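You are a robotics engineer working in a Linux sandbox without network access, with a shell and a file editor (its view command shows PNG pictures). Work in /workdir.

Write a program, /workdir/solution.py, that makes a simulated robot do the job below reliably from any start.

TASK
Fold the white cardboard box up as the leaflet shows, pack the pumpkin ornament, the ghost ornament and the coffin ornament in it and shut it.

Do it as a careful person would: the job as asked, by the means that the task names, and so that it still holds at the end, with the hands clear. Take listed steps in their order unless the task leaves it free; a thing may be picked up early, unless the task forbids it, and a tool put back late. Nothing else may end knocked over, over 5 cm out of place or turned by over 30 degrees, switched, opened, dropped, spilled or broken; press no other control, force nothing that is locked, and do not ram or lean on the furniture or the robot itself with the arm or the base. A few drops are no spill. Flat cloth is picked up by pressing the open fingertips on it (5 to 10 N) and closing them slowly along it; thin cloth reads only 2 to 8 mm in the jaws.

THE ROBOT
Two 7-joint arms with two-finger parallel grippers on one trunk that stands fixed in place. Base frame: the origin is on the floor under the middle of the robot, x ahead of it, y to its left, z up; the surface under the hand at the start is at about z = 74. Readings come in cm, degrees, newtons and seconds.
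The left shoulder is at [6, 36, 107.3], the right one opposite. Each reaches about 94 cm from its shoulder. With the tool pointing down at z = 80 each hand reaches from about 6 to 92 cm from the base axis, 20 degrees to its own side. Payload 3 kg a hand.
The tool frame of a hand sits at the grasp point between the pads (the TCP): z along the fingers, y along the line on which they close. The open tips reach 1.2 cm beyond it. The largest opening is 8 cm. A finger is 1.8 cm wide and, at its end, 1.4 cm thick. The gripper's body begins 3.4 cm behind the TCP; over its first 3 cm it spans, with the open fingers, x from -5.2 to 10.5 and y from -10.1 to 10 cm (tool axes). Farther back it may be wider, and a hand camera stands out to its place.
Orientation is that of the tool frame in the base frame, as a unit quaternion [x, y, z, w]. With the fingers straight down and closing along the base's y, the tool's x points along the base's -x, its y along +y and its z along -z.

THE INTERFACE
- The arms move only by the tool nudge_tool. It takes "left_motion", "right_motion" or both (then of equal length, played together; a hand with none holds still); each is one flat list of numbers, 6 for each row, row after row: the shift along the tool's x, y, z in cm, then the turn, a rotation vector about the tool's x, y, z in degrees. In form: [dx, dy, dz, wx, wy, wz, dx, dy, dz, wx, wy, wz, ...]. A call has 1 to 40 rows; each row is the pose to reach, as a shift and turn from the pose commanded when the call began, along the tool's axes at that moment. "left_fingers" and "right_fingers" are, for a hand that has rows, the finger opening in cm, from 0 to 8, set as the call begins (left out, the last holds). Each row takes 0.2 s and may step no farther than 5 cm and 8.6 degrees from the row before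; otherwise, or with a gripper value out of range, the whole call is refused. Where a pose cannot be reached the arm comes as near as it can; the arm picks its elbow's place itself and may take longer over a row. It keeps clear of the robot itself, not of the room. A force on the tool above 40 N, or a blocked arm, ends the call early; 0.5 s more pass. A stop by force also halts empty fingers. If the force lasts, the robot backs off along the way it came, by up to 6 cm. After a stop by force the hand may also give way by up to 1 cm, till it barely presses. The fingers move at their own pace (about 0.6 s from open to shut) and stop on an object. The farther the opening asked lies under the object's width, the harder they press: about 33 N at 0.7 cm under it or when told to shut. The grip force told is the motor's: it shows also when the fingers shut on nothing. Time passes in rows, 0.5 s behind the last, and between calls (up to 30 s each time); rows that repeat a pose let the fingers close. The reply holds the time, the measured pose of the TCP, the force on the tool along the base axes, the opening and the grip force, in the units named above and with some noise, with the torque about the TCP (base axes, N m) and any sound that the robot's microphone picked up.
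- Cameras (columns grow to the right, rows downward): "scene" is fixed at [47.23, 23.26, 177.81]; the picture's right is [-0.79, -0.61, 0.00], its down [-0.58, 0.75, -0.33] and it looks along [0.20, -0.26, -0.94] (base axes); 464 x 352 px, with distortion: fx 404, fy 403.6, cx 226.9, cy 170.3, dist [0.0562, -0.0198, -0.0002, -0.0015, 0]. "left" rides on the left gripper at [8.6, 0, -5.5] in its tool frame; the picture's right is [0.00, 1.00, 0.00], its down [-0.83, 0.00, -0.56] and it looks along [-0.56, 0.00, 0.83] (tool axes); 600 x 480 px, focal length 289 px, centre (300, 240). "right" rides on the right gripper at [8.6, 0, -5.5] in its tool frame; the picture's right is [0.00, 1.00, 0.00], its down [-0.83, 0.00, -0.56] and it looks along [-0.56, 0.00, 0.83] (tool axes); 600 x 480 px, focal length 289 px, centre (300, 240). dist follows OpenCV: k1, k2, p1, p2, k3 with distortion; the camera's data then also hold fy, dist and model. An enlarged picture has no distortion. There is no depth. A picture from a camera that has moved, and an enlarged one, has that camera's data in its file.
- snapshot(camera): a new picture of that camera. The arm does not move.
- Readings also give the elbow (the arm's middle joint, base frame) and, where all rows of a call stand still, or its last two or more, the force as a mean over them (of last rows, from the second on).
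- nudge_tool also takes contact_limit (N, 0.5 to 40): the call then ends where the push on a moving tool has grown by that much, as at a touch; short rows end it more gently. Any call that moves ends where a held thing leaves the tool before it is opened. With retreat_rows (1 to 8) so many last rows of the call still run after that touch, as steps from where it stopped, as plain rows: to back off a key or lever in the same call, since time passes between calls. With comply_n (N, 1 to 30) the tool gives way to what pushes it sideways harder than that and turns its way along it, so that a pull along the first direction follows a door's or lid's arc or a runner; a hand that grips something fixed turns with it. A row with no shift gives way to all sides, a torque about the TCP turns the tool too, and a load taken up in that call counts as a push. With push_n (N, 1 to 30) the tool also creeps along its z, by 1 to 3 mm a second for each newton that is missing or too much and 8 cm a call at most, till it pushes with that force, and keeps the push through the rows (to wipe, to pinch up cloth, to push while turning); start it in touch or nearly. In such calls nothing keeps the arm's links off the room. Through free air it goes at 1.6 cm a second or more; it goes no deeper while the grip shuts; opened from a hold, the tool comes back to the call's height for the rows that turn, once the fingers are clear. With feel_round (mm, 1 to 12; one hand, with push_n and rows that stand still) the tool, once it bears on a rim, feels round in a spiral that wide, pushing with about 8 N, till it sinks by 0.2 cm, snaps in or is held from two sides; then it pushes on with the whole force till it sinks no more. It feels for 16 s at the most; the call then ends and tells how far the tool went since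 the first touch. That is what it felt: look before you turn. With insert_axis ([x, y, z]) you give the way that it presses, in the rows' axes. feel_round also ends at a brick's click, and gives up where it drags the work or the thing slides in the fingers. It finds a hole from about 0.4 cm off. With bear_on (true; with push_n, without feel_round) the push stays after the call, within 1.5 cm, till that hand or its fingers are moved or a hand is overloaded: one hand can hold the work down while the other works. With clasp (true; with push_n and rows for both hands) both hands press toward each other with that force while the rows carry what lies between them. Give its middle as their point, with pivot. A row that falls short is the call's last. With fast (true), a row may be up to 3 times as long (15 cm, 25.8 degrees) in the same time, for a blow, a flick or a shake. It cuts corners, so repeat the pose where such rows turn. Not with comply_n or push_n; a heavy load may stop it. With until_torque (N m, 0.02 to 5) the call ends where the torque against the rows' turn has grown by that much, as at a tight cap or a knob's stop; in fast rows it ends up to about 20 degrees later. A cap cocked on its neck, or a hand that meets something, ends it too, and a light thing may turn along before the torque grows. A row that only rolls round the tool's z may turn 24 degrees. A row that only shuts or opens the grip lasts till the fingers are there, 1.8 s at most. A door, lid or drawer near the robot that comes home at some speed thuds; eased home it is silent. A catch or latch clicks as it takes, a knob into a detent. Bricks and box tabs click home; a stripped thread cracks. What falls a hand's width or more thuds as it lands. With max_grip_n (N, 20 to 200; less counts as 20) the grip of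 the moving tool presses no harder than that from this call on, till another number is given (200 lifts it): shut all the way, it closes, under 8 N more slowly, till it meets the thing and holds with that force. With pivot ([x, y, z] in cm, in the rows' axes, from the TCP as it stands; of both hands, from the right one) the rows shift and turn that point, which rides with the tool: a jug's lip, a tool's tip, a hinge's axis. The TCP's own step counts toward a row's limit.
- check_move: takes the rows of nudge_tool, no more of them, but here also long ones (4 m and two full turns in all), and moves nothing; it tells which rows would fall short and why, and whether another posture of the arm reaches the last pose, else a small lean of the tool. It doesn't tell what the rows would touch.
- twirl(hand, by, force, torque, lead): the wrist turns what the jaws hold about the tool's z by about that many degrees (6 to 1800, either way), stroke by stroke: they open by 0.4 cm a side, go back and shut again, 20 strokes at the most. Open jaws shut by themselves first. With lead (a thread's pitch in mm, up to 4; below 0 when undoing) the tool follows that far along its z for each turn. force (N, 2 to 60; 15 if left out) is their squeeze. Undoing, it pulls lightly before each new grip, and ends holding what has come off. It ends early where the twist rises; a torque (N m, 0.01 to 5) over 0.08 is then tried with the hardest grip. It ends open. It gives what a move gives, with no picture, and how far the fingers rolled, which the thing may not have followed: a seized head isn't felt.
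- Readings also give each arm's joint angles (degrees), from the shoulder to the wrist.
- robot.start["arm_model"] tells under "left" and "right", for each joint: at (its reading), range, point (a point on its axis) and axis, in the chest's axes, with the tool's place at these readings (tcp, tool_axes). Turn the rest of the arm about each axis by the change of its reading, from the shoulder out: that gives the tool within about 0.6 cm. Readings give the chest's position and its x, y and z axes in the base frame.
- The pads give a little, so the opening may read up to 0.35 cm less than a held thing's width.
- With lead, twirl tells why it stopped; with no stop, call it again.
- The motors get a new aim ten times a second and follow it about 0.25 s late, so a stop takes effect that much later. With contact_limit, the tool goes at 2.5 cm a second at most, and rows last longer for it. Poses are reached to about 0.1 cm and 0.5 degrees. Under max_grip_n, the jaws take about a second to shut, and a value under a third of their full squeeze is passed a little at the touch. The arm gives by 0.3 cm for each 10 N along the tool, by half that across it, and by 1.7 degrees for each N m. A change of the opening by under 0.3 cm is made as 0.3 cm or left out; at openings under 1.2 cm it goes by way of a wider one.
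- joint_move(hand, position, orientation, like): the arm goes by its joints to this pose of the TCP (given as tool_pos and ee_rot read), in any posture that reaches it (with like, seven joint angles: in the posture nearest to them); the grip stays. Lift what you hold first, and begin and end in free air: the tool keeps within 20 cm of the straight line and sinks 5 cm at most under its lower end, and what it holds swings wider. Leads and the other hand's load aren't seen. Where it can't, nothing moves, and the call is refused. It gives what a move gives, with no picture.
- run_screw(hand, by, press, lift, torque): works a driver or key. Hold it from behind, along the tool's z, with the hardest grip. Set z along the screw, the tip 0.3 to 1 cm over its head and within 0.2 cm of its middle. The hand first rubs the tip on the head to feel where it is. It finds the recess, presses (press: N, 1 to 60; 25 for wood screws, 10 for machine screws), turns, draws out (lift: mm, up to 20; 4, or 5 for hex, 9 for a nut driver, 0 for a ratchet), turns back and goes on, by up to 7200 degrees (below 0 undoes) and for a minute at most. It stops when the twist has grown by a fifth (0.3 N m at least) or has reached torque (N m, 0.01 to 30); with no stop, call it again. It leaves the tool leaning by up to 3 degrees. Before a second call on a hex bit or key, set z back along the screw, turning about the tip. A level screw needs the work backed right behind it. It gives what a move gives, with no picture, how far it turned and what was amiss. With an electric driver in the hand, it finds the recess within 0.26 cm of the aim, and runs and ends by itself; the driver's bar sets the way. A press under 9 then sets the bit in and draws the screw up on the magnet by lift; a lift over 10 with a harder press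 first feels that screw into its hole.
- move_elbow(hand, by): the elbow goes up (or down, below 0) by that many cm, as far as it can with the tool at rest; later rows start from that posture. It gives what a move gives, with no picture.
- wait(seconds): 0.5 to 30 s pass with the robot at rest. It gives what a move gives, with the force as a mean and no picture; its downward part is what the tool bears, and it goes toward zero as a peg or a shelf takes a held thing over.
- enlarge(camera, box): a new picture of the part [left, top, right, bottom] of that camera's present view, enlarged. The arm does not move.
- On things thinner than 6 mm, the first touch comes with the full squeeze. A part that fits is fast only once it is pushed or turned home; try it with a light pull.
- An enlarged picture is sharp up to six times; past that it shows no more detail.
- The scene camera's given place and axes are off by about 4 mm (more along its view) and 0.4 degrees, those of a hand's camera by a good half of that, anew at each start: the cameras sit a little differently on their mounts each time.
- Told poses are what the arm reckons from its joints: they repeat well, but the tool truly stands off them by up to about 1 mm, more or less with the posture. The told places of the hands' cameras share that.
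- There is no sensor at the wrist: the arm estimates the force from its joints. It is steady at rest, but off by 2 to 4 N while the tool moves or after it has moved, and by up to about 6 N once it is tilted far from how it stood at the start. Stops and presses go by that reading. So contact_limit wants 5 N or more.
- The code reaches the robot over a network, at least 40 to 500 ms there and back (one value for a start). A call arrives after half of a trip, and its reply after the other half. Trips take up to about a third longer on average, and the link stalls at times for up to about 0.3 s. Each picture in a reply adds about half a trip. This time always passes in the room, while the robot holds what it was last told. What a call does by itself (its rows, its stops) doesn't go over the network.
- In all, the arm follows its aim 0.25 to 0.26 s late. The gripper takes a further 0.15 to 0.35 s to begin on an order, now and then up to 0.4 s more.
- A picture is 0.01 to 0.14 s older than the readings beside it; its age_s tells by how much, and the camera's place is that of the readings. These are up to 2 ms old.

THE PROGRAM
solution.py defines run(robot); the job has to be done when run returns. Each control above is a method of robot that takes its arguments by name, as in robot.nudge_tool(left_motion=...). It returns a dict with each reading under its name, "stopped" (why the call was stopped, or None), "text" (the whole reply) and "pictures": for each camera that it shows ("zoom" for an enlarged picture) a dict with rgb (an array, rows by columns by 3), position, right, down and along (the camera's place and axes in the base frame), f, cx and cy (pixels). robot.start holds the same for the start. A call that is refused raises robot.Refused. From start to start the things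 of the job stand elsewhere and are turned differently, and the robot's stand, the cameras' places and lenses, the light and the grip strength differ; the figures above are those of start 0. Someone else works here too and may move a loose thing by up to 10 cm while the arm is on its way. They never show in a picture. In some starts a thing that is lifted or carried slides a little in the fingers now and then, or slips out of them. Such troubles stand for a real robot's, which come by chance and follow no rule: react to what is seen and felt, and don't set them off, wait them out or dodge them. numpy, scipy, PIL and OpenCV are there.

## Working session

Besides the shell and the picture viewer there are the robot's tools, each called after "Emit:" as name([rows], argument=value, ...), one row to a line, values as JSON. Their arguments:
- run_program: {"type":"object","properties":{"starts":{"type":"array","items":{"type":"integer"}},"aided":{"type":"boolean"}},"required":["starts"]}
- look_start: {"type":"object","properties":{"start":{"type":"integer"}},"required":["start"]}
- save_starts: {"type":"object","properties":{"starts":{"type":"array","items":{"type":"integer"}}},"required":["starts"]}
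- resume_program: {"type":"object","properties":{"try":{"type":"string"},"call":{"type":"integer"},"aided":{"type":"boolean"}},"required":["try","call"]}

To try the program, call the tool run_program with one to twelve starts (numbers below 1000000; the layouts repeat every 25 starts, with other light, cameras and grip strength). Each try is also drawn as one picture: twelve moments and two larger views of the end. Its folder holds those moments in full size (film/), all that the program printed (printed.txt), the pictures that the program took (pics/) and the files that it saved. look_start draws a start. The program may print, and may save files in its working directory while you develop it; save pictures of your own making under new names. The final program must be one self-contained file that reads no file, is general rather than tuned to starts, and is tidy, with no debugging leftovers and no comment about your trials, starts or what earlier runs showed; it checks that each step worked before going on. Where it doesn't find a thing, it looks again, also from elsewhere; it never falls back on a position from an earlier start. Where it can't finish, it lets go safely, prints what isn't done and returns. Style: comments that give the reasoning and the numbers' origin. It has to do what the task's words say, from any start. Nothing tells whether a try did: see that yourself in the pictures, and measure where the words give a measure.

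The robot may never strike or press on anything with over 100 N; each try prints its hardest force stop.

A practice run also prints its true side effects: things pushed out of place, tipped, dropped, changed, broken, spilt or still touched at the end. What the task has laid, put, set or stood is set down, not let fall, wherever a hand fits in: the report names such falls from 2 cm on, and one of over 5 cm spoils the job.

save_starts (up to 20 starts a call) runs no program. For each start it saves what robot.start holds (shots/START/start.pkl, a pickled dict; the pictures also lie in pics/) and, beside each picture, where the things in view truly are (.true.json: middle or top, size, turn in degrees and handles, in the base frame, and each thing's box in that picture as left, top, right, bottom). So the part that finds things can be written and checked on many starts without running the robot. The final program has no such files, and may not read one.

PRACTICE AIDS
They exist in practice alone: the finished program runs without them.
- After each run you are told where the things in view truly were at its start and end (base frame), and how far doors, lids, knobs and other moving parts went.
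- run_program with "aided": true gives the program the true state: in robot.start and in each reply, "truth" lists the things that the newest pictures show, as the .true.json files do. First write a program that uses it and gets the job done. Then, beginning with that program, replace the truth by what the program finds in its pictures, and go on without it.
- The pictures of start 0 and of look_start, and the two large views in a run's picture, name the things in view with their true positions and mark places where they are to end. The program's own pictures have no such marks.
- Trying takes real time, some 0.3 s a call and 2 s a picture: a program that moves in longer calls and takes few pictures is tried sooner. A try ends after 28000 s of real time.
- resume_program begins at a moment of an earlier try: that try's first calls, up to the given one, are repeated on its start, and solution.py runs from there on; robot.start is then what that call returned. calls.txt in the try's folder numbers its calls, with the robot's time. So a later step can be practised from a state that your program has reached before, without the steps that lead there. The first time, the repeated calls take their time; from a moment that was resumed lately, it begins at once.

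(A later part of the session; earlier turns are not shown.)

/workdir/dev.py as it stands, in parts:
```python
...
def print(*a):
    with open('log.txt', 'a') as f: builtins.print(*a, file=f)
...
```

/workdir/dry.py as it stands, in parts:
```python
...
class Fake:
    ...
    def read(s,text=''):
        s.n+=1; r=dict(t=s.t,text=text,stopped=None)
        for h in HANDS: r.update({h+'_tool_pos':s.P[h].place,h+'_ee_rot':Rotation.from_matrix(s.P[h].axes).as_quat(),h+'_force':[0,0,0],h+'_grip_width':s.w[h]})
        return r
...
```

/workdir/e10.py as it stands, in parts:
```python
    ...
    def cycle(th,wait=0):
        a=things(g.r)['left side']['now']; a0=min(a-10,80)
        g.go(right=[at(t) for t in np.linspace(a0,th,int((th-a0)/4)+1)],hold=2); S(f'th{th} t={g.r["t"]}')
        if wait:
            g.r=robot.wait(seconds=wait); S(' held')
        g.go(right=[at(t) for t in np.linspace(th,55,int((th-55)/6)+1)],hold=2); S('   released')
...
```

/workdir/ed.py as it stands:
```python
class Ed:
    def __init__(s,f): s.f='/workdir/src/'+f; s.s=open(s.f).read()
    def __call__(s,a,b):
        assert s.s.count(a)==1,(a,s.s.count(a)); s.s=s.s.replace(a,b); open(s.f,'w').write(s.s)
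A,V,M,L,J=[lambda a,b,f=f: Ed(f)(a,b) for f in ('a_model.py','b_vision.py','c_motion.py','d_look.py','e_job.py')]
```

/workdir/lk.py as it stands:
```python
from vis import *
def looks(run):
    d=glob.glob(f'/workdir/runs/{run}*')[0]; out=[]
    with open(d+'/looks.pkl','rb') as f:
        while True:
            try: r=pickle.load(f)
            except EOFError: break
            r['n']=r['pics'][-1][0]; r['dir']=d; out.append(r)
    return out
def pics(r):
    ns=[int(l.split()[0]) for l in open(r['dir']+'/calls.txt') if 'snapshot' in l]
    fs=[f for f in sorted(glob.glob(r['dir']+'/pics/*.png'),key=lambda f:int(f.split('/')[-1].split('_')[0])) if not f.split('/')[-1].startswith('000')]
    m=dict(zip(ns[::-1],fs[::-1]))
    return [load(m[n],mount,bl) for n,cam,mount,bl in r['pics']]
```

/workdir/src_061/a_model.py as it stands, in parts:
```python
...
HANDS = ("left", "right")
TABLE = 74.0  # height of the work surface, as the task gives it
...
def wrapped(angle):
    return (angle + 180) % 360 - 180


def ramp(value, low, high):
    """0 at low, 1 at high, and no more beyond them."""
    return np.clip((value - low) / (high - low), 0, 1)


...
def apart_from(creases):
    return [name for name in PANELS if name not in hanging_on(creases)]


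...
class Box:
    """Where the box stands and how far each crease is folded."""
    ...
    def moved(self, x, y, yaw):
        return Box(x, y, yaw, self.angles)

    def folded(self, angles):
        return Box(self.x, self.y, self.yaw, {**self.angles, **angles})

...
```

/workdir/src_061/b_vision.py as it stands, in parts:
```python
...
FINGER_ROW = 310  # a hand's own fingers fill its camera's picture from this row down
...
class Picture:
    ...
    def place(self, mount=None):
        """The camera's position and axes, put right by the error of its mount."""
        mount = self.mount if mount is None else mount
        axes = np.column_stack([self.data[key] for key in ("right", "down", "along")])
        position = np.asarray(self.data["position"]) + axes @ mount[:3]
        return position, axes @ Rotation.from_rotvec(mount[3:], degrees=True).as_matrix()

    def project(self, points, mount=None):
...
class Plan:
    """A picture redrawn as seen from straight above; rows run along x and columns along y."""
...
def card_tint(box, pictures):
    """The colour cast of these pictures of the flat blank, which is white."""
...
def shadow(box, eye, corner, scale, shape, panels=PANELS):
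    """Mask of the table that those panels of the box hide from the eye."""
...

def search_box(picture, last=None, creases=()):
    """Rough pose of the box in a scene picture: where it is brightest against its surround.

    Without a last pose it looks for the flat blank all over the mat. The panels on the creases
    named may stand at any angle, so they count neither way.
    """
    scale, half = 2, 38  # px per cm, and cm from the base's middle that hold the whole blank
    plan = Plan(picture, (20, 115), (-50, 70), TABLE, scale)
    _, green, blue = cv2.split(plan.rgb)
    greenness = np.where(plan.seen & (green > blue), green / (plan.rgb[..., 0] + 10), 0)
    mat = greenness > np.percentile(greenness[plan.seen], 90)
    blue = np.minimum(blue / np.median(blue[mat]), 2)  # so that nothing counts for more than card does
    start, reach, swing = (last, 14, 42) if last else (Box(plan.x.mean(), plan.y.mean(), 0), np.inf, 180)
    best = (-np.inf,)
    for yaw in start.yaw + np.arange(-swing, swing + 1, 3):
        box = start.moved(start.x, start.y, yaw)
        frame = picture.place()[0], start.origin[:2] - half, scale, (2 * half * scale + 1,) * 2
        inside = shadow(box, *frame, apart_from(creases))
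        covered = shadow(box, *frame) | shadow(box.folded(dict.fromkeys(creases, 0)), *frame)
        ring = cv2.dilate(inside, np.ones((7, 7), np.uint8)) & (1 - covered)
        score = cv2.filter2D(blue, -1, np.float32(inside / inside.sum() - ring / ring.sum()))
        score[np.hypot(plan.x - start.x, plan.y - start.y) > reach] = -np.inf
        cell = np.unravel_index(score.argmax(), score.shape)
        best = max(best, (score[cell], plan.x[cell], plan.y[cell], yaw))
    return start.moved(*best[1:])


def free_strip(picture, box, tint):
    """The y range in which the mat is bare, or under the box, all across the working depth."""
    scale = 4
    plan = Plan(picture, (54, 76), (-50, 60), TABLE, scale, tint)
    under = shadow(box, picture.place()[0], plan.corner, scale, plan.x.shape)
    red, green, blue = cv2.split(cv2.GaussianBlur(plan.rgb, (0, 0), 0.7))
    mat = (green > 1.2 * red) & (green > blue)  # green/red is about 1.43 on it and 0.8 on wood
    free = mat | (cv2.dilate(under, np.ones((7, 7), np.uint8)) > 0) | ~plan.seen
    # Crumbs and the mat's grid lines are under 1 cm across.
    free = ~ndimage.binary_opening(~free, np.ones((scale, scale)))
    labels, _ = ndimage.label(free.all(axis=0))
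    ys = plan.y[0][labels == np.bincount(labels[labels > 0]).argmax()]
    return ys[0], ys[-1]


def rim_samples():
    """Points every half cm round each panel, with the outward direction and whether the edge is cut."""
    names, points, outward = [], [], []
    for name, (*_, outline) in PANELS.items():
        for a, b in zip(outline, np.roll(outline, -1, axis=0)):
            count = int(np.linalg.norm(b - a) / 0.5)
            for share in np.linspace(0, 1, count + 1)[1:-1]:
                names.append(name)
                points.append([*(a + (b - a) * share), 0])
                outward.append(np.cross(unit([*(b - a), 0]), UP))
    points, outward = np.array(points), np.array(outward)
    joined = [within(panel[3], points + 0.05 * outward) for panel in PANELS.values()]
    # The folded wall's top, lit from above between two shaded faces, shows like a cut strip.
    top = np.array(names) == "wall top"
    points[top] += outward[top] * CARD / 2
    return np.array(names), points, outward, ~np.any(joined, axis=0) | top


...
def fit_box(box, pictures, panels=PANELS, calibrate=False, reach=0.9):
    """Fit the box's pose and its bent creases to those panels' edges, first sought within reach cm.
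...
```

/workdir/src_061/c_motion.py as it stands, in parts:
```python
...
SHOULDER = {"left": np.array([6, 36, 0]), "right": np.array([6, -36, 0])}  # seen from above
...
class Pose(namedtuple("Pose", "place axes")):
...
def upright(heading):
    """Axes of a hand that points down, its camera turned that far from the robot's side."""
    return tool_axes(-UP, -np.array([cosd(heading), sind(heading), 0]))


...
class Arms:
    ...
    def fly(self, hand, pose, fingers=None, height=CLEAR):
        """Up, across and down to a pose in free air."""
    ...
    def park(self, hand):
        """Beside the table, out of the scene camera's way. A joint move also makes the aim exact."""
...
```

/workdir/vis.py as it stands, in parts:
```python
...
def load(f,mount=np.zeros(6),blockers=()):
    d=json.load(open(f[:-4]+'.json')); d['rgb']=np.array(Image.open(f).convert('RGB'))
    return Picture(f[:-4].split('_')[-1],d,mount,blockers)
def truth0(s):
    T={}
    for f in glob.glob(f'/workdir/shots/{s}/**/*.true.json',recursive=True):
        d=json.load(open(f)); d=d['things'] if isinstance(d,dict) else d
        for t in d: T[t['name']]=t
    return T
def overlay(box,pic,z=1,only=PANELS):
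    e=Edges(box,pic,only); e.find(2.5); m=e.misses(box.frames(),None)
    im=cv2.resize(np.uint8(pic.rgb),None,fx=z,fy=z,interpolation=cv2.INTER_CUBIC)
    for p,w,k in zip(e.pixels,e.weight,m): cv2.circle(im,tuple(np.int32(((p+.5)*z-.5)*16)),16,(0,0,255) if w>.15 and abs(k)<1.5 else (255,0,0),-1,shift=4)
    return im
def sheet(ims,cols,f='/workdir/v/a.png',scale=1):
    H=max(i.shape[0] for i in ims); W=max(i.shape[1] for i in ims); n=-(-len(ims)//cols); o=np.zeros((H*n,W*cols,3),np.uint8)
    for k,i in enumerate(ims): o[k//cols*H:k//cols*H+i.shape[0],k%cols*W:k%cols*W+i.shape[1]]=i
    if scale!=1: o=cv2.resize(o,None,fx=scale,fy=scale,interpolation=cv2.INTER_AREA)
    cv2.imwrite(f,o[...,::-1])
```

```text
truly, at the end (base frame, cm): white cardboard box middle [59.0, 18.4, 74.1], turned 180.0 degrees; white cardboard box inside top [59.0, 18.2, 74.3], turned 180.0 degrees; ghost ornament middle [61.5, 16.1, 75.2], turned -90.0 degrees; coffin ornament middle [55.6, 16.2, 75.2], turned -95.0 degrees; white cardboard box wall top middle [59.0, 26.2, 79.1], turned to 88.9 degrees (shut 90.0, open 0.0); white cardboard box front wall middle [59.0, 26.6, 76.6], turned to 89.4 degrees (shut 90.0, open 0.0); white cardboard box inner wall middle [59.0, 25.9, 76.6], turned to 90.3 degrees (shut 90.0, open 0.0); white cardboard box lid flap middle [59.0, 25.4, 76.6], turned to 85.7 degrees (shut 90.0, open 0.0); white cardboard box right side middle [51.3, 18.4, 76.6], turned to 89.5 degrees (shut 90.0, open 0.0); white cardboard box lid middle [58.9, 17.7, 78.8], turned to 94.0 degrees (shut 90.0, open 0.0); white cardboard box right back ear middle [54.0, 10.5, 76.6], turned to 89.6 degrees (shut 90.0, open 0.0); folded orange t-shirt middle [70.6, 54.6, 77.1], turned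 -89.0 degrees; ornament board middle [66.2, -20.7, 74.4], turned -79.0 degrees; white cardboard box left side middle [66.6, 18.4, 76.6], turned to 89.5 degrees (shut 90.0, open 0.0); folded orange t-shirt middle [71.6, 55.0, 75.0], turned -91.0 degrees; white cardboard box back wall middle [58.9, 10.1, 76.6], turned to 87.5 degrees (shut 90.0, open 0.0)
truly, parts that move: white cardboard box right side turns from 90 (shut) to 0 (open) degrees: -0 at the start, -0 to 143.1 on the way, 89.5 at the end; white cardboard box right front ear turns from 90 (shut) to 0 (open) degrees: -0 at the start, -14.4 to 158.9 on the way, 89.6 at the end; white cardboard box lid flap turns from 90 (shut) to 0 (open) degrees: 0 at the start, 0 to 111.3 on the way, 85.7 at the end; white cardboard box right back ear turns from 90 (shut) to 0 (open) degrees: 0 at the start, -14.7 to 157.5 on the way, 89.6 at the end; white cardboard box front wall turns from 90 (shut) to 0 (open) degrees: -0 at the start, -0 to 90.6 on the way, 89.4 at the end; white cardboard box wall top turns from 90 (shut) to 0 (open) degrees: -0 at the start, -0 to 97.5 on the way, 88.9 at the end; white cardboard box inner wall turns from 90 (shut) to 0 (open) degrees: 0 at the start, 0 to 106 on the way, 90.3 at the end; white cardboard box lid turns from 90 (shut) to 0 (open) degrees: 0 at the start, -0.6 to 94 on the way, 94 at the end
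The box is folded, packed and shut.

start 209: the program ran to its end; ended at 1070 s after 548 calls; force stops 0; side effects: none; picture: runs/062_start209/film.png
truly, at the start (base frame, cm): white cardboard box middle [70.4, 23.5, 74.1], turned 171.0 degrees; pumpkin ornament middle [64.4, -22.5, 75.8], turned -87.0 degrees; white cardboard box inside top [70.4, 23.4, 74.3], turned 171.0 degrees; ghost ornament middle [72.9, -22.0, 75.8], turned -87.0 degrees; coffin ornament middle [81.7, -21.5, 75.8], turned -87.0 degrees; ornament board middle [72.9, -22.0, 74.4], turned -87.0 degrees; white cardboard box right side middle [60.4, 25.1, 74.1], turned to -0.0 degrees (shut 90.0, open 0.0); white cardboard box right back ear middle [58.8, 14.7, 74.1], turned to 0.0 degrees (shut 90.0, open 0.0); white cardboard box lid flap middle [65.7, -6.4, 74.1], turned to 0.0 degrees (shut 90.0, open 0.0); pumpkin lid middle [78.6, -36.5, 77.7], turned -90.0 degrees; white cardboard box right front ear middle [62.1, 35.7, 74.1], turned to -0.0 degrees (shut 90.0, open 0.0); white cardboard box back wall middle [68.8, 13.0, 74.1], turned to -0.0 degrees (shut 90.0, open 0.0); white cardboard box right lid wing middle [58.2, 4.2, 74.1], turned to 0.0 degrees (shut 90.0, open 0.0); plywood bat middle [85.8, -36.5, 77.6], turned -90.0 degrees; white cardboard box front wall middle [72.1, 34.0, 74.1], turned to -0.0 degrees (shut 90.0, open 0.0); white cardboard box wall top middle [72.5, 36.8, 74.1], turned to -0.0 degrees (shut 90.0, open 0.0)
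truly, at the end (base frame, cm): white cardboard box middle [61.1, 15.1, 74.1], turned 180.0 degrees; white cardboard box inside top [61.1, 14.9, 74.3], turned 180.0 degrees; ghost ornament middle [64.3, 12.7, 75.2], turned -91.0 degrees; coffin ornament middle [58.0, 12.9, 75.2], turned -93.0 degrees; white cardboard box wall top middle [61.1, 22.9, 79.1], turned to 86.8 degrees (shut 90.0, open 0.0); white cardboard box front wall middle [61.1, 23.3, 76.6], turned to 89.4 degrees (shut 90.0, open 0.0); white cardboard box inner wall middle [61.1, 22.5, 76.7], turned to 92.4 degrees (shut 90.0, open 0.0); white cardboard box lid flap middle [61.1, 22.1, 76.4], turned to 84.8 degrees (shut 90.0, open 0.0); white cardboard box right side middle [53.4, 15.1, 76.6], turned to 89.7 degrees (shut 90.0, open 0.0); white cardboard box right lid wing middle [53.9, 14.6, 76.8], turned to 90.0 degrees (shut 90.0, open 0.0); white cardboard box lid middle [61.1, 14.4, 78.7], turned to 94.9 degrees (shut 90.0, open 0.0); folded orange t-shirt middle [70.6, 54.6, 77.1], turned -89.0 degrees; folded orange t-shirt middle [71.6, 55.0, 75.0], turned -91.0 degrees
truly, parts that move: white cardboard box right side turns from 90 (shut) to 0 (open) degrees: -0 at the start, -0 to 143.7 on the way, 89.7 at the end; white cardboard box right back ear turns from 90 (shut) to 0 (open) degrees: 0 at the start, -16.6 to 158.4 on the way, 89.5 at the end; white cardboard box lid flap turns from 90 (shut) to 0 (open) degrees: 0 at the start, 0 to 110.5 on the way, 84.8 at the end; white cardboard box right front ear turns from 90 (shut) to 0 (open) degrees: -0 at the start, -16.3 to 159.3 on the way, 89.6 at the end; white cardboard box back wall turns from 90 (shut) to 0 (open) degrees: -0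 at the start, -0.9 to 90.5 on the way, 87.6 at the end; white cardboard box right lid wing turns from 90 (shut) to 0 (open) degrees: 0 at the start, 0 to 165 on the way, 90 at the end; white cardboard box front wall turns from 90 (shut) to 0 (open) degrees: -0 at the start, -0 to 90.6 on the way, 89.4 at the end; white cardboard box wall top turns from 90 (shut) to 0 (open) degrees: -0 at the start, -0 to 89.4 on the way, 86.8 at the end
The box is folded, packed and shut.

start 210: the program ran to its end; ended at 1047 s after 562 calls; force stops 0; side effects: none; picture: runs/062_start210/film.png
truly, at the start (base frame, cm): white cardboard box middle [74.2, 13.9, 74.1], turned 156.0 degrees; pumpkin ornament middle [64.1, -22.3, 75.8], turned -95.0 degrees; white cardboard box inside top [74.1, 13.7, 74.3], turned 156.0 degrees; ghost ornament middle [72.6, -23.1, 75.8], turned -95.0 degrees; coffin ornament middle [81.4, -23.8, 75.8], turned -95.0 degrees; white cardboard box right side middle [65.0, 18.0, 74.1], turned to -0.0 degrees (shut 90.0, open 0.0); white cardboard box right back ear middle [60.6, 8.4, 74.1], turned to 0.0 degrees (shut 90.0, open 0.0); white cardboard box right front ear middle [69.4, 27.8, 74.1], turned to -0.0 degrees (shut 90.0, open 0.0); white cardboard box right lid wing middle [57.2, -1.5, 74.1], turned to 0.0 degrees (shut 90.0, open 0.0); white cardboard box back wall middle [69.8, 4.2, 74.1], turned to -0.0 degrees (shut 90.0, open 0.0); white cardboard box front wall middle [78.6, 23.5, 74.1], turned to -0.0 degrees (shut 90.0, open 0.0); white cardboard box wall top middle [79.7, 26.1, 74.1], turned to -0.0 degrees (shut 90.0, open 0.0); white cardboard box lid middle [65.6, -5.0, 74.1], turned to 0.0 degrees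 (shut 90.0, open 0.0); white cardboard box inner wall middle [80.9, 28.6, 74.1], turned to 0.0 degrees (shut 90.0, open 0.0); white cardboard box left side middle [83.4, 9.7, 74.1], turned to -0.0 degrees (shut 90.0, open 0.0); white cardboard box left back ear middle [79.0, 0.1, 74.1], turned to 0.0 degrees (shut 90.0, open 0.0)
truly, at the end (base frame, cm): white cardboard box middle [61.1, 15.3, 74.1], turned 180.0 degrees; white cardboard box inside top [61.1, 15.2, 74.3], turned 180.0 degrees; ghost ornament middle [64.4, 13.0, 75.2], turned -90.0 degrees; coffin ornament middle [58.1, 13.0, 75.2], turned -89.0 degrees; white cardboard box wall top middle [61.2, 23.2, 79.1], turned to 85.0 degrees (shut 90.0, open 0.0); white cardboard box front wall middle [61.2, 23.5, 76.6], turned to 89.4 degrees (shut 90.0, open 0.0); white cardboard box inner wall middle [61.2, 22.8, 76.7], turned to 94.2 degrees (shut 90.0, open 0.0); white cardboard box right side middle [53.5, 15.3, 76.6], turned to 89.5 degrees (shut 90.0, open 0.0); white cardboard box right lid wing middle [53.9, 15.0, 76.9], turned to 89.9 degrees (shut 90.0, open 0.0); white cardboard box lid middle [61.1, 14.7, 78.8], turned to 93.6 degrees (shut 90.0, open 0.0); folded orange t-shirt middle [70.6, 54.5, 77.1], turned -89.0 degrees; folded orange t-shirt middle [71.6, 54.9, 75.0], turned -91.0 degrees
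truly, parts that move: white cardboard box right side turns from 90 (shut) to 0 (open) degrees: -0 at the start, -0 to 142.8 on the way, 89.5 at the end; white cardboard box right back ear turns from 90 (shut) to 0 (open) degrees: 0 at the start, -14.1 to 156.9 on the way, 89.5 at the end; white cardboard box right front ear turns from 90 (shut) to 0 (open) degrees: -0 at the start, -13.8 to 158.3 on the way, 89.6 at the end; white cardboard box right lid wing turns from 90 (shut) to 0 (open) degrees: 0 at the start, 0 to 161.2 on the way, 89.9 at the end; white cardboard box back wall turns from 90 (shut) to 0 (open) degrees: -0 at the start, -0.7 to 90.5 on the way, 88.2 at the end; white cardboard box front wall turns from 90 (shut) to 0 (open) degrees: -0 at the start, -0 to 90.6 on the way, 89.4 at the end; white cardboard box wall top turns from 90 (shut) to 0 (open) degrees: -0 at the start, -0 to 87.8 on the way, 85 at the end; white cardboard box lid turns from 90 (shut) to 0 (open) degrees: 0 at the start, -0.9 to 93.6 on the way, 93.6 at the end
The box is folded, packed and shut.

start 213: the program ran to its end; ended at 1276 s after 587 calls; force stops 0; side effects: none; picture: runs/062_start213/film.png
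truly, at the start (base frame, cm): white cardboard box middle [71.7, 7.2, 74.1], turned 0.0 degrees; pumpkin ornament middle [60.6, -19.1, 75.8], turned -83.0 degrees; white cardboard box inside top [71.7, 7.4, 74.3], turned 0.0 degrees; ghost ornament middle [69.2, -18.1, 75.8], turned -83.0 degrees; coffin ornament middle [77.9, -17.0, 75.8], turned -83.0 degrees; white cardboard box left back ear middle [61.5, 17.7, 74.1], turned to 0.0 degrees (shut 90.0, open 0.0); white cardboard box left lid wing middle [62.4, 28.2, 74.1], turned to 0.0 degrees (shut 90.0, open 0.0); white cardboard box back wall middle [71.6, 17.8, 74.1], turned to -0.0 degrees (shut 90.0, open 0.0); white cardboard box left side middle [61.6, 7.1, 74.1], turned to -0.0 degrees (shut 90.0, open 0.0); white cardboard box lid middle [71.5, 27.9, 74.1], turned to 0.0 degrees (shut 90.0, open 0.0); white cardboard box lid flap middle [71.4, 37.6, 74.1], turned to 0.0 degrees (shut 90.0, open 0.0); ornament board middle [69.2, -18.1, 74.4], turned -83.0 degrees; pumpkin lid middle [78.6, -36.5, 77.7], turned -90.0 degrees; white cardboard box right lid wing middle [80.6, 28.3, 74.1], turned to 0.0 degrees (shut 90.0, open 0.0); white cardboard box right back ear middle [81.7, 17.9, 74.1], turned to 0.0 degrees (shut 90.0, open 0.0); white cardboard box left front ear middle [61.7, -3.6, 74.1], turned to -0.0 degrees (shut 90.0, open 0.0)
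truly, at the end (base frame, cm): white cardboard box inside top [63.8, 0.6, 74.3], turned 1.0 degrees; folded orange t-shirt middle [70.6, 54.5, 77.1], turned -89.0 degrees; folded orange t-shirt middle [71.6, 54.9, 75.0], turned -91.0 degrees
truly, parts that move: white cardboard box left back ear turns from 90 (shut) to 0 (open) degrees: 0 at the start, -13.7 to 158.7 on the way, 89.5 at the end; white cardboard box left lid wing turns from 90 (shut) to 0 (open) degrees: 0 at the start, 0 to 160.7 on the way, 89.7 at the end; white cardboard box back wall turns from 90 (shut) to 0 (open) degrees: -0 at the start, -0.3 to 90.6 on the way, 87.6 at the end; white cardboard box left side turns from 90 (shut) to 0 (open) degrees: -0 at the start, -0 to 142.6 on the way, 89.6 at the end; white cardboard box lid turns from 90 (shut) to 0 (open) degrees: 0 at the start, -0.4 to 94.6 on the way, 94.5 at the end; white cardboard box lid flap turns from 90 (shut) to 0 (open) degrees: 0 at the start, 0 to 111.3 on the way, 85.2 at the end; white cardboard box right lid wing turns from 90 (shut) to 0 (open) degrees: 0 at the start, 0 to 162.3 on the way, 93.2 at the end; white cardboard box right back ear turns from 90 (shut) to 0 (open) degrees: 0 at the start, -11.7 to 158.7 on the way, 89.5 at the end
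Trying to pack the pumpkin: stopped in row 5 (right hand): the held thing left the tool; the commanded pose is now the measured one
The box is folded, packed and shut.
```

```bash
cd /workdir; ls runs/062_start204/pics | grep png | head -12; ls runs/062_start200/pics | grep png | tail -30 | tr '\n' ' '; sed -n 1,40p vis.py | tail -26; cat mont.py | head -20
```

```text
000_left.png
000_right.png
000_scene.png
012_scene.png
015_left.png
019_left.png
023_left.png
032_right.png
035_right.png
039_right.png
058_scene.png
061_left.png
470_right.png 474_right.png 486_left.png 503_scene.png 506_left.png 513_right.png 522_right.png 525_right.png 529_right.png 532_right.png 535_right.png 538_right.png 550_scene.png 553_left.png 560_right.png 569_right.png 572_right.png 575_right.png 578_right.png 582_right.png 585_right.png 597_scene.png 600_left.png 607_right.png 616_right.png 619_right.png 622_right.png 625_right.png 629_right.png 632_right.png import json,pickle,glob,time,numpy as np
exec(open('/workdir/src/a_model.py').read()+open('/workdir/src/b_vision.py').read())
from PIL import Image
np.set_printoptions(precision=2,suppress=True,linewidth=160)
def load(f,mount=np.zeros(6),blockers=()):
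    d=json.load(open(f[:-4]+'.json')); d['rgb']=np.array(Image.open(f).convert('RGB'))
    return Picture(f[:-4].split('_')[-1],d,mount,blockers)
def truth0(s):
    T={}
    for f in glob.glob(f'/workdir/shots/{s}/**/*.true.json',recursive=True):
        d=json.load(open(f)); d=d['things'] if isinstance(d,dict) else d
        for t in d: T[t['name']]=t
    return T
def overlay(box,pic,z=1,only=PANELS):
    e=Edges(box,pic,only); e.find(2.5); m=e.misses(box.frames(),None)
    im=cv2.resize(np.uint8(pic.rgb),None,fx=z,fy=z,interpolation=cv2.INTER_CUBIC)
    for p,w,k in zip(e.pixels,e.weight,m): cv2.circle(im,tuple(np.int32(((p+.5)*z-.5)*16)),16,(0,0,255) if w>.15 and abs(k)<1.5 else (255,0,0),-1,shift=4)
    return im
def sheet(ims,cols,f='/workdir/v/a.png',scale=1):
    H=max(i.shape[0] for i in ims); W=max(i.shape[1] for i in ims); n=-(-len(ims)//cols); o=np.zeros((H*n,W*cols,3),np.uint8)
    for k,i in enumerate(ims): o[k//cols*H:k//cols*H+i.shape[0],k%cols*W:k%cols*W+i.shape[1]]=i
    if scale!=1: o=cv2.resize(o,None,fx=scale,fy=scale,interpolation=cv2.INTER_AREA)
    cv2.imwrite(f,o[...,::-1])
import sys
from PIL import Image
def mont(files,cols,out='v/a.png',scale=1.0,rot=0):
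    ims=[Image.open(f).convert('RGB').rotate(rot,expand=True) for f in files]
    W=int(max(i.size[0] for i in ims)*scale);H=int(max(i.size[1] for i in ims)*scale)
    rows=(len(ims)+cols-1)//cols
    o=Image.new('RGB',(W*cols,H*rows))
    for i,m in enumerate(ims):
        o.paste(m.resize((int(m.size[0]*scale),int(m.size[1]*scale)),Image.LANCZOS),((i%cols)*W,(i//cols)*H))
    o.save(out)
if __name__=='__main__':
    mont(sys.argv[3:],int(sys.argv[1]),scale=float(sys.argv[2]))
```

```bash
cd /workdir && cat > t24.py <<'E'
# replay the first find_box of a run from its pictures
from t12 import *
def first(run,show=False):
    d=glob.glob(f'/workdir/runs/{run}*')[0]
    fs=[f for f in sorted(glob.glob(d+'/pics/*.png'),key=lambda f:int(f.split('/')[-1].split('_')[0])) if not f.split('/')[-1].startswith('000')][:7]
    P=[load(f) for f in fs]; scene=P[0]; pictures=P[1:]+[scene]
    b=search_box(scene); o=[f'search({b.x:.1f},{b.y:.1f},{b.yaw:.0f})']
    b,s=fit_box(b,[scene],reach=1.5); o.append(f'({b.x:.1f},{b.y:.1f},{b.yaw:.0f}) {s:.2f}')
    for reach in (1.5,.9): b,s=fit_box(b,pictures,calibrate=True,reach=reach); o.append(f'({b.x:.1f},{b.y:.1f},{b.yaw:.0f}) {s:.2f}')
    print(run,*o)
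    if show: sheet([overlay(b,p)[:330] for p in [scene,P[1],P[4],P[5]]],2,scale=.85)
if __name__=='__main__': first(sys.argv[1],True)
E
python3 t24.py 062_start204
```

```text
062_start204 search(79.0,31.5,111) (78.8,31.7,110) 0.33 (78.7,32.1,111) 0.16 (78.7,32.3,111) 0.14
```

View /workdir/v/a.png

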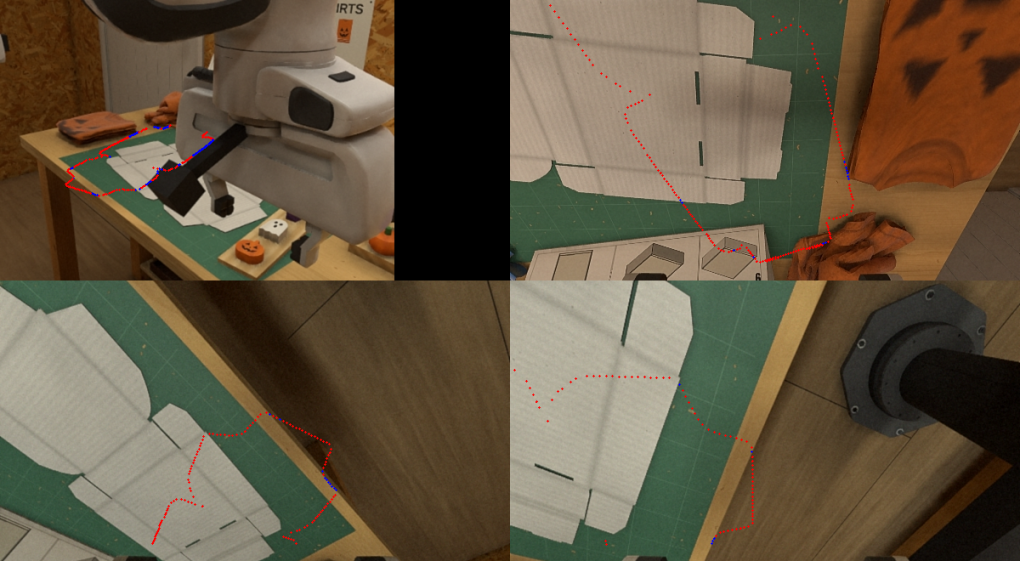

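```bash
cd /workdir && python3 - <<'E'
import glob,json,numpy as np,re
S={}
for f in glob.glob('runs/*/pics/000_scene.json')+glob.glob('shots/*/pics/*scene.json'):
    if 'true' in f: continue
    m=re.search(r'start(\d+)|shots/(\d+)',f); d=json.load(open(f))
    S[int(m[1] or m[2])]=d
print(len(S)); 
print('; '.join(f"{k}:{','.join('%.0f'%v for v in d['position'])}" for k,d in sorted(S.items())))
E
```

```text
83
0:47,23,178; 1:42,-8,173; 2:56,-13,178; 3:27,33,210; 4:56,-29,173; 5:36,-11,172; 6:51,1,174; 7:50,0,176; 8:52,29,175; 9:50,13,176; 10:52,-8,176; 11:48,-9,177; 12:43,-23,172; 13:45,-18,172; 14:36,98,161; 15:44,13,176; 16:51,-7,176; 17:49,-1,177; 18:76,-64,163; 19:54,23,175; 20:43,-16,173; 21:56,-18,181; 22:53,-21,178; 23:46,-13,171; 24:57,-30,177; 100:46,-9,177; 101:56,17,177; 102:60,-27,174; 103:63,-50,164; 104:50,2,178; 105:53,13,174; 106:37,41,203; 107:49,13,175; 108:41,-9,174; 109:51,-8,177; 110:59,-14,175; 111:47,-7,178; 112:42,-17,172; 113:55,-11,177; 114:46,78,184; 115:71,70,145; 116:50,-7,174; 117:56,29,173; 118:63,-32,182; 119:50,21,175; 120:42,-23,173; 121:52,-27,179; 122:53,-20,179; 123:51,29,172; 124:52,-24,178; 125:39,1,210; 126:45,27,174; 127:49,14,179; 128:50,9,183; 130:42,11,172; 135:58,-9,176; 136:48,24,179; 137:42,-13,172; 138:54,-23,172; 139:43,1,171; 145:39,-14,176; 147:58,-23,178; 153:46,19,181; 155:44,10,173; 157:51,-5,176; 163:54,-28,170; 170:52,5,179; 172:52,-19,179; 188:50,-17,173; 195:54,21,176; 197:52,-20,178; 200:45,-20,173; 201:46,19,177; 202:48,-2,179; 203:47,-21,178; 204:14,-62,120; 205:49,-2,175; 206:44,-21,170; 207:42,-10,173; 208:56,25,177; 209:47,24,176; 210:48,-21,196; 213:52,-18,173
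```

```bash
cd /workdir && python3 - <<'E'
from vis import *
import re
from collections import Counter
C=Counter()
for f in glob.glob('runs/*/pics/000_left.json')+glob.glob('runs/*/pics/000_right.json'):
    d=json.load(open(f)); C[(round(d['f']),round(d['cx']),round(d['cy']),d.get('dist') is not None,tuple(np.round(d['along'],2)))]+=1
print(C.most_common(6),len(C))
P=np.array([[json.load(open(f.replace('left',h)))['position'] for h in HANDS] for f in glob.glob('runs/*/pics/000_left.json')]); print(P.min(0),P.max(0))
ims=[]
for n in (522,525):
    p=load(f'runs/062_start200/pics/{n}_right.png'); c=np.int32(p.project(np.array([80,-13,75.6]))); print(c)
    x0,y0=np.clip(c-[75,60],0,[450,360]); ims.append(cv2.resize(np.uint8(p.rgb[y0:y0+120,x0:x0+150]),None,fx=3,fy=3,interpolation=cv2.INTER_CUBIC))
sheet(ims,2)
E
grep -n -E "^ *(44[0-9]|45[0-2]) " runs/062_start200/calls.txt | tr '\n' ';' | cut -c1-600; ls runs/062_start200
```

```text
[((289, 300, 240, False, (np.float64(0.56), np.float64(0.0), np.float64(-0.83))), 139), ((289, 300, 240, False, (np.float64(0.57), np.float64(0.0), np.float64(-0.82))), 1)] 2
[[ 31.96   6.47 102.96]
 [ 24.76 -67.96 102.79]] [[ 57.87  33.38 113.48]
 [ 54.3  -16.05 113.63]]
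[337 282]
[363 231]
440:440 914.3 s nudge_tool;441:441 916.4 s nudge_tool;442:442 919.5 s nudge_tool;443:443 920.9 s joint_move;444:444 921.9 s nudge_tool;445:445 925.3 s nudge_tool;446:446 926.2 s nudge_tool;447:447 927.6 s joint_move;448:448 928.8 s wait;449:449 929.0 s snapshot;450:450 932.5 s nudge_tool;451:451 933.8 s wait;452:452 934.0 s snapshot;
calls.txt
film
film.png
pics
printed.txt
solution.py
```

View /workdir/v/a.png

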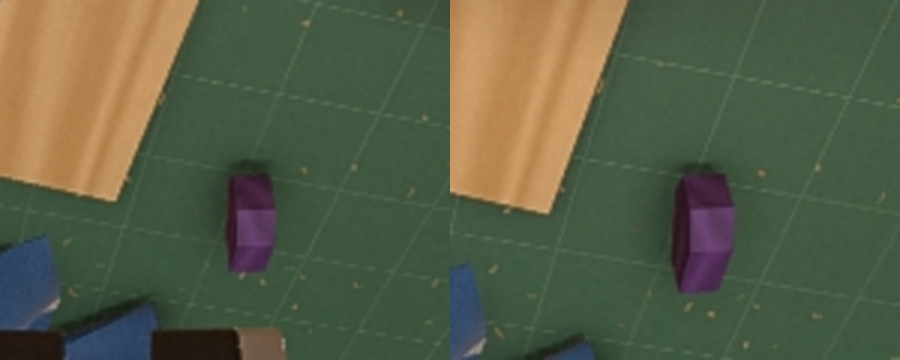

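```bash
cd /workdir && cp src/b_vision.py old_vision.py && cat > p5.py <<'E'
from ed import *
s=open('src/b_vision.py').read()
a=s.index('def search_box('); b=s.index('def rim_samples(')
s=s[:a]+'''def search_box(pictures, last=None, creases=()):
    """Rough pose of the box: where it is brightest against its surround.

    Without a last pose it looks for the flat blank all over the mat. The panels on the creases
    named may stand at any angle, so they count neither way.
    """
    scale, half = 2, 38  # px per cm, and cm from the base's middle that hold the whole blank
    plans, whites = [Plan(picture, (20, 115), (-50, 70), TABLE, scale) for picture in pictures], []
    for plan in plans:
        red, green, blue = cv2.split(plan.rgb)
        greenness = np.where(plan.seen & (green > blue), green / (red + 10), 0)
        mat = greenness > np.percentile(greenness[plan.seen], 90)
        whites.append(np.float32(ramp(blue / np.median(blue[mat]), 1, 2) * plan.seen))  # card is over 2
    x, y = plans[0].x, plans[0].y
    start, reach, swing = (last, 14, 42) if last else (Box(x.mean(), y.mean(), 0), np.inf, 180)
    best = (-np.inf,)
    for yaw in start.yaw + np.arange(-swing, swing + 1, 3):
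        box = start.moved(start.x, start.y, yaw)
        score = np.where(np.hypot(x - start.x, y - start.y) > reach, -np.inf, 0)
        for picture, white in zip(pictures, whites):
            frame = picture.place()[0], start.origin[:2] - half, scale, (2 * half * scale + 1,) * 2
            inside = shadow(box, *frame, apart_from(creases))
            covered = shadow(box, *frame) | shadow(box.folded(dict.fromkeys(creases, 0)), *frame)
            ring = cv2.dilate(inside, np.ones((7, 7), np.uint8)) & (1 - covered)
            score += cv2.filter2D(white, -1, np.float32(inside / inside.sum() - ring / ring.sum()))
        cell = np.unravel_index(score.argmax(), score.shape)
        best = max(best, (score[cell], x[cell], y[cell], yaw))
    return start.moved(*best[1:])


def free_strip(pictures, box):
    """The y range in which the mat is bare, or under the blank, all across the working depth."""
    scale, free = 4, False
    for picture in pictures:
        plan = Plan(picture, (54, 76), (-50, 60), TABLE, scale, card_tint(box, [picture]))
        under = shadow(box, picture.place()[0], plan.corner, scale, plan.x.shape)
        red, green, blue = cv2.split(cv2.GaussianBlur(plan.rgb, (0, 0), 0.7))
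        mat = plan.seen & (green > 1.2 * red) & (green > blue)  # green/red is about 1.43 on it and 0.8 on wood
        free = free | mat | (cv2.dilate(under, np.ones((7, 7), np.uint8)) > 0)
    # Crumbs and the mat's grid lines are under 1 cm across.
    free = ~ndimage.binary_opening(~free, np.ones((scale, scale)))
    labels, _ = ndimage.label(free.all(axis=0))
    ys = plan.y[0][labels == np.bincount(labels[labels > 0]).argmax()]
    return ys[0], ys[-1]


'''+s[b:]
open('src/b_vision.py','w').write(s)
E
python3 p5.py && cat > t25.py <<'E'
from vis import *
import re, multiprocessing as mp
OLD={}; exec(open('src/a_model.py').read()+open('old_vision.py').read(),OLD)
S={}
for f in sorted(glob.glob('runs/*/pics/000_scene.png'))[::-1]+glob.glob('shots/*/pics/*scene.png'):
    m=re.search(r'runs/(\d+)_start(\d+)|shots/(\d+)',f)
    if m[1] and int(m[1]) not in (52,55,57,58,62): continue
    S[int(m[2] or m[3])]=f
def one(k):
    f=S[k]; P=[load(f.replace('scene',h)) for h in HANDS]; t=truth0(k%25)['white cardboard box']; c=t['centre']
    t0=time.process_time(); b=search_box(P); dt=time.process_time()-t0
    g,s=fit_box(b,P,reach=1.5); e=np.array([g.x-c[0],g.y-c[1],wrapped(g.yaw-t['yaw'])])
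    try: st=np.array(free_strip(P,g))
    except Exception as x: st=np.zeros(2)
    sc=load(f); so=np.array(OLD['free_strip'](sc,g,card_tint(g,[sc])))
    return k,e,s,st,so,dt,[p.data['position'] for p in P]
with mp.Pool(2) as p: R=p.map(one,sorted(S))
print(len(R),'time',max(r[5] for r in R),'share min',np.sort([r[2] for r in R])[:6])
for k,e,s,st,so,dt,pos in R:
    if np.abs(e[:2]).max()>.7 or abs(e[2])>1.5: print('BAD',k,e,s,np.round(pos))
for l in range(25): print(l,' '.join(f'{r[3][0]:.1f}/{r[3][1]:.1f}' for r in R if r[0]%25==l),'| old',*['%.1f'%v for v in np.median([r[4] for r in R if r[0]%25==l],0)])
E
OMP_NUM_THREADS=1 timeout 570 python3 t25.py
```

```text
83 time 1.8942122469999987 share min [0.18 0.58 0.64 0.64 0.68 0.68]
BAD 126 [  -4.4   -12.92 -174.97] 0.1827956989247312 [[ 45.  19. 107.]
 [ 42. -20. 104.]]
0 -16.0/42.2 -16.0/42.5 -15.8/42.5 -15.8/42.5 | old -15.6 22.4
1 -10.8/43.0 -14.2/42.8 -14.2/42.8 -14.5/42.8 | old -13.6 10.6
2 -12.2/42.5 -12.5/42.2 -12.0/43.0 -12.5/42.2 | old -12.4 28.0
3 -13.2/42.8 -13.0/42.8 -13.2/42.5 -13.2/42.8 -13.8/42.5 | old -13.0 15.0
4 -15.0/43.0 -15.0/42.2 -14.5/42.8 | old -14.8 38.0
5 -23.8/32.5 -24.2/33.0 -23.8/32.2 -24.2/24.5 -24.0/32.0 | old -23.8 20.8
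6 -14.2/43.0 -14.8/42.5 -14.0/42.5 | old -14.5 35.2
7 -16.5/43.0 -16.8/42.5 -16.5/43.0 -16.8/42.2 | old -16.8 30.9
8 -14.8/42.8 -14.8/42.5 -15.0/42.5 | old -14.5 37.8
9 -17.8/42.8 -17.8/42.5 -17.5/42.8 | old -17.8 10.0
10 -18.2/42.2 -17.5/43.0 -17.2/42.5 -14.0/42.2 | old -17.8 23.2
11 -15.0/42.5 -14.8/42.8 -15.5/43.0 | old -15.2 36.5
12 -16.8/42.0 -16.5/7.5 -16.2/43.2 | old -16.8 29.2
13 -13.8/43.0 -13.5/42.8 -13.2/42.5 -13.2/42.8 -13.5/42.5 -13.5/43.0 | old -11.8 32.0
14 -15.8/42.8 -16.0/42.8 -15.5/42.8 | old -12.0 42.2
15 -18.8/39.8 -19.0/42.5 | old -18.0 42.0
16 -18.8/43.2 -18.8/42.8 | old -18.4 18.1
17 -23.5/32.8 -24.0/32.8 | old -9.9 31.6
18 -22.2/38.0 -22.0/37.8 | old -21.9 37.2
19 -21.5/37.5 -21.5/37.5 | old -20.9 12.5
20 -17.0/43.2 -16.5/42.5 -16.0/39.8 -16.5/42.5 -17.0/42.8 | old -13.0 28.5
21 -18.0/38.0 -18.0/37.5 | old -17.6 32.6
22 -16.0/42.5 -15.5/43.0 -15.2/43.0 -15.5/42.8 -15.5/42.5 | old -15.0 41.5
23 -12.8/42.5 -13.8/42.8 | old -12.9 17.2
24 -20.5/42.8 -19.8/42.5 | old -19.1 38.1
numpy/_core/fromnumeric.py:3860: RuntimeWarning: Mean of empty slice.
  return _methods._mean(a, axis=axis, dtype=dtype,
numpy/_core/_methods.py:136: RuntimeWarning: invalid value encountered in divide
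  ret = um.true_divide(
```

```bash
cd /workdir && cat > t26.py <<'E'
from vis import *
import sys
ims=[]
for run in sys.argv[1:]:
    d=sorted(glob.glob(f'runs/*start{run}'))[0]; P=[load(f'{d}/pics/000_{h}.png') for h in HANDS]
    for p in P:
        pl=Plan(p,(40,100),(-45,60),TABLE,4); ims.append(np.uint8(pl.rgb*(pl.seen*.7+.3)[...,None])[::-1,::-1])
    print(run,[np.round(p.data['position']) for p in P])
sheet(ims,2,scale=.9)
E
python3 t26.py 126 137 155
```

```text
126 [array([ 45.,  19., 107.]), array([ 42., -20., 104.])]
137 [array([ 57.,  24., 104.]), array([ 44., -30., 107.])]
155 [array([ 32.,   6., 112.]), array([ 48., -33., 103.])]
```

View /workdir/v/a.png

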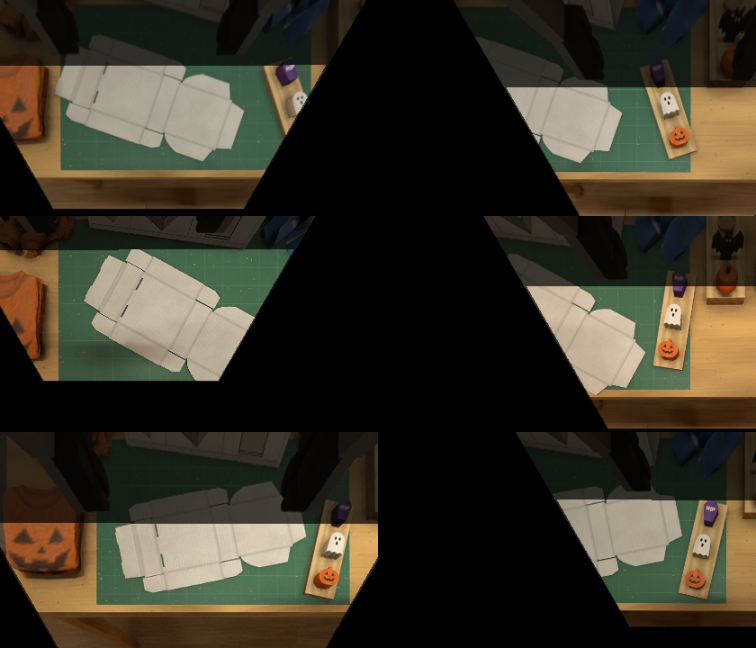

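```bash
cd /workdir && cat > p6.py <<'E'
from ed import *
V('''        whites.append(np.float32(ramp(blue / np.median(blue[mat]), 1, 2) * plan.seen))  # card is over 2
''','''        white = ramp(blue / np.median(blue[mat]), 1, 2)  # card is more than twice as blue as the mat
        whites.append(np.float32(np.where(plan.seen, white, 0.5)))
''')
L('''    def find_box(self, creases=()):
        """From the scene camera roughly, then from both hands exactly."""
        for hand in HANDS:
            self.park(hand)
        first, last, sure = self.strip is None, self.box, apart_from(creases)
        scene = self.picture("scene")
        rough = search_box(scene, None if first else last, creases)
        self.box = rough = fit_box(rough, [scene], sure, reach=1.5)[0]
''','''    def survey(self):
        """Each hand's half of the mat from high up; the scene camera may stand behind an arm."""
        for hand in HANDS:
            self.park(hand)
        spin, pictures = next(self.spins), []
        for hand in HANDS:
            self.fly(hand, Pose(SHOULDER[hand] * [0, 0.55, 0] + [56, 0, TABLE + 33], upright(spin)))
            pictures.append(self.picture(hand))
            self.park(hand)
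        return pictures

    def find_box(self, creases=()):
        """From high up roughly, then from close by exactly."""
        first, last, sure = self.strip is None, self.box, apart_from(creases)
        overview = self.survey()
        rough = search_box(overview, None if first else last, creases)
        self.box = rough = fit_box(rough, overview, sure, reach=1.5)[0]
''')
L('''            pictures.append(scene)
''','''            pictures += overview
''')
L('''            self.strip = free_strip(scene, self.box, card_tint(self.box, [scene]))
''','''            self.strip = free_strip(overview, self.box)
''')
L('''        self.mounts = dict.fromkeys((*HANDS, "scene"), np.zeros(6))
''','''        self.mounts = dict.fromkeys(HANDS, np.zeros(6))
        self.spins = cycle((0, 12, -12))  # so that a second search sees the mat a little differently
''')
A('''from collections import namedtuple
''','''from collections import namedtuple
from itertools import cycle
''')
V('''        rows, columns = self.white.shape
        limit = [columns - 4, rows - 4 if self.camera == "scene" else FINGER_ROW]
        seen = ((pixels > 3) & (pixels < limit)).all(axis=-1)
''','''        seen = ((pixels > 3) & (pixels < [self.white.shape[1] - 4, FINGER_ROW])).all(axis=-1)
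''')
E
python3 p6.py; cat > t27.py <<'E'
from vis import *
import re, multiprocessing as mp
S={}
for f in sorted(glob.glob('runs/*/pics/000_scene.png'))[::-1]+glob.glob('shots/*/pics/*scene.png'):
    m=re.search(r'runs/(\d+)_start(\d+)|shots/(\d+)',f)
    if m[1] and int(m[1]) not in (52,55,57,58,62): continue
    S[int(m[2] or m[3])]=f
src=open('src/b_vision.py').read(); src=src[src.index('def search_box'):src.index('def free_strip')]
exec(src.replace('best = max(best,','ALL.append((score[cell],yaw)); best = max(best,'))
def one(k):
    global ALL; ALL=[]
    P=[load(S[k].replace('scene',h)) for h in HANDS]; t=truth0(k%25)['white cardboard box']; c=t['centre']
    b=search_box(P); g,s=fit_box(b,P,reach=1.5); e=np.array([g.x-c[0],g.y-c[1],wrapped(g.yaw-t['yaw'])])
    good=max(s for s,y in ALL if abs(wrapped(y-t['yaw']))<20); bad=max(s for s,y in ALL if abs(wrapped(y-t['yaw']))>20)
    return round(good-bad,2),k,round(good,2),e.round(1).tolist(),round(s,2),[round(p.data['position'][0]) for p in P]
with mp.Pool(2) as p: R=sorted(p.map(one,sorted(S)))
for r in R[:6]+R[40:42]: print(*r)
print(np.abs([r[3] for r in R]).max(0))
E
OMP_NUM_THREADS=1 timeout 570 python3 t27.py
```

```text
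0.05 12 0.92 [0.0, 0.0, 0.1] 0.94 [45, 48]
0.05 126 1.01 [0.5, 0.2, -0.1] 0.73 [45, 42]
0.06 210 0.64 [-0.2, 0.0, -0.3] 1.0 [42, 25]
0.08 2 0.88 [-0.2, 0.0, 0.1] 0.87 [40, 53]
0.08 170 1.03 [0.2, 0.1, 0.1] 0.71 [43, 36]
0.09 106 0.9 [-0.2, -0.1, 0.1] 0.95 [44, 50]
0.19 201 1.26 [0.1, -0.0, 0.1] 0.94 [46, 40]
0.2 108 1.08 [0.2, 0.1, 0.1] 0.79 [46, 54]
[0.5 0.4 1.1]
```

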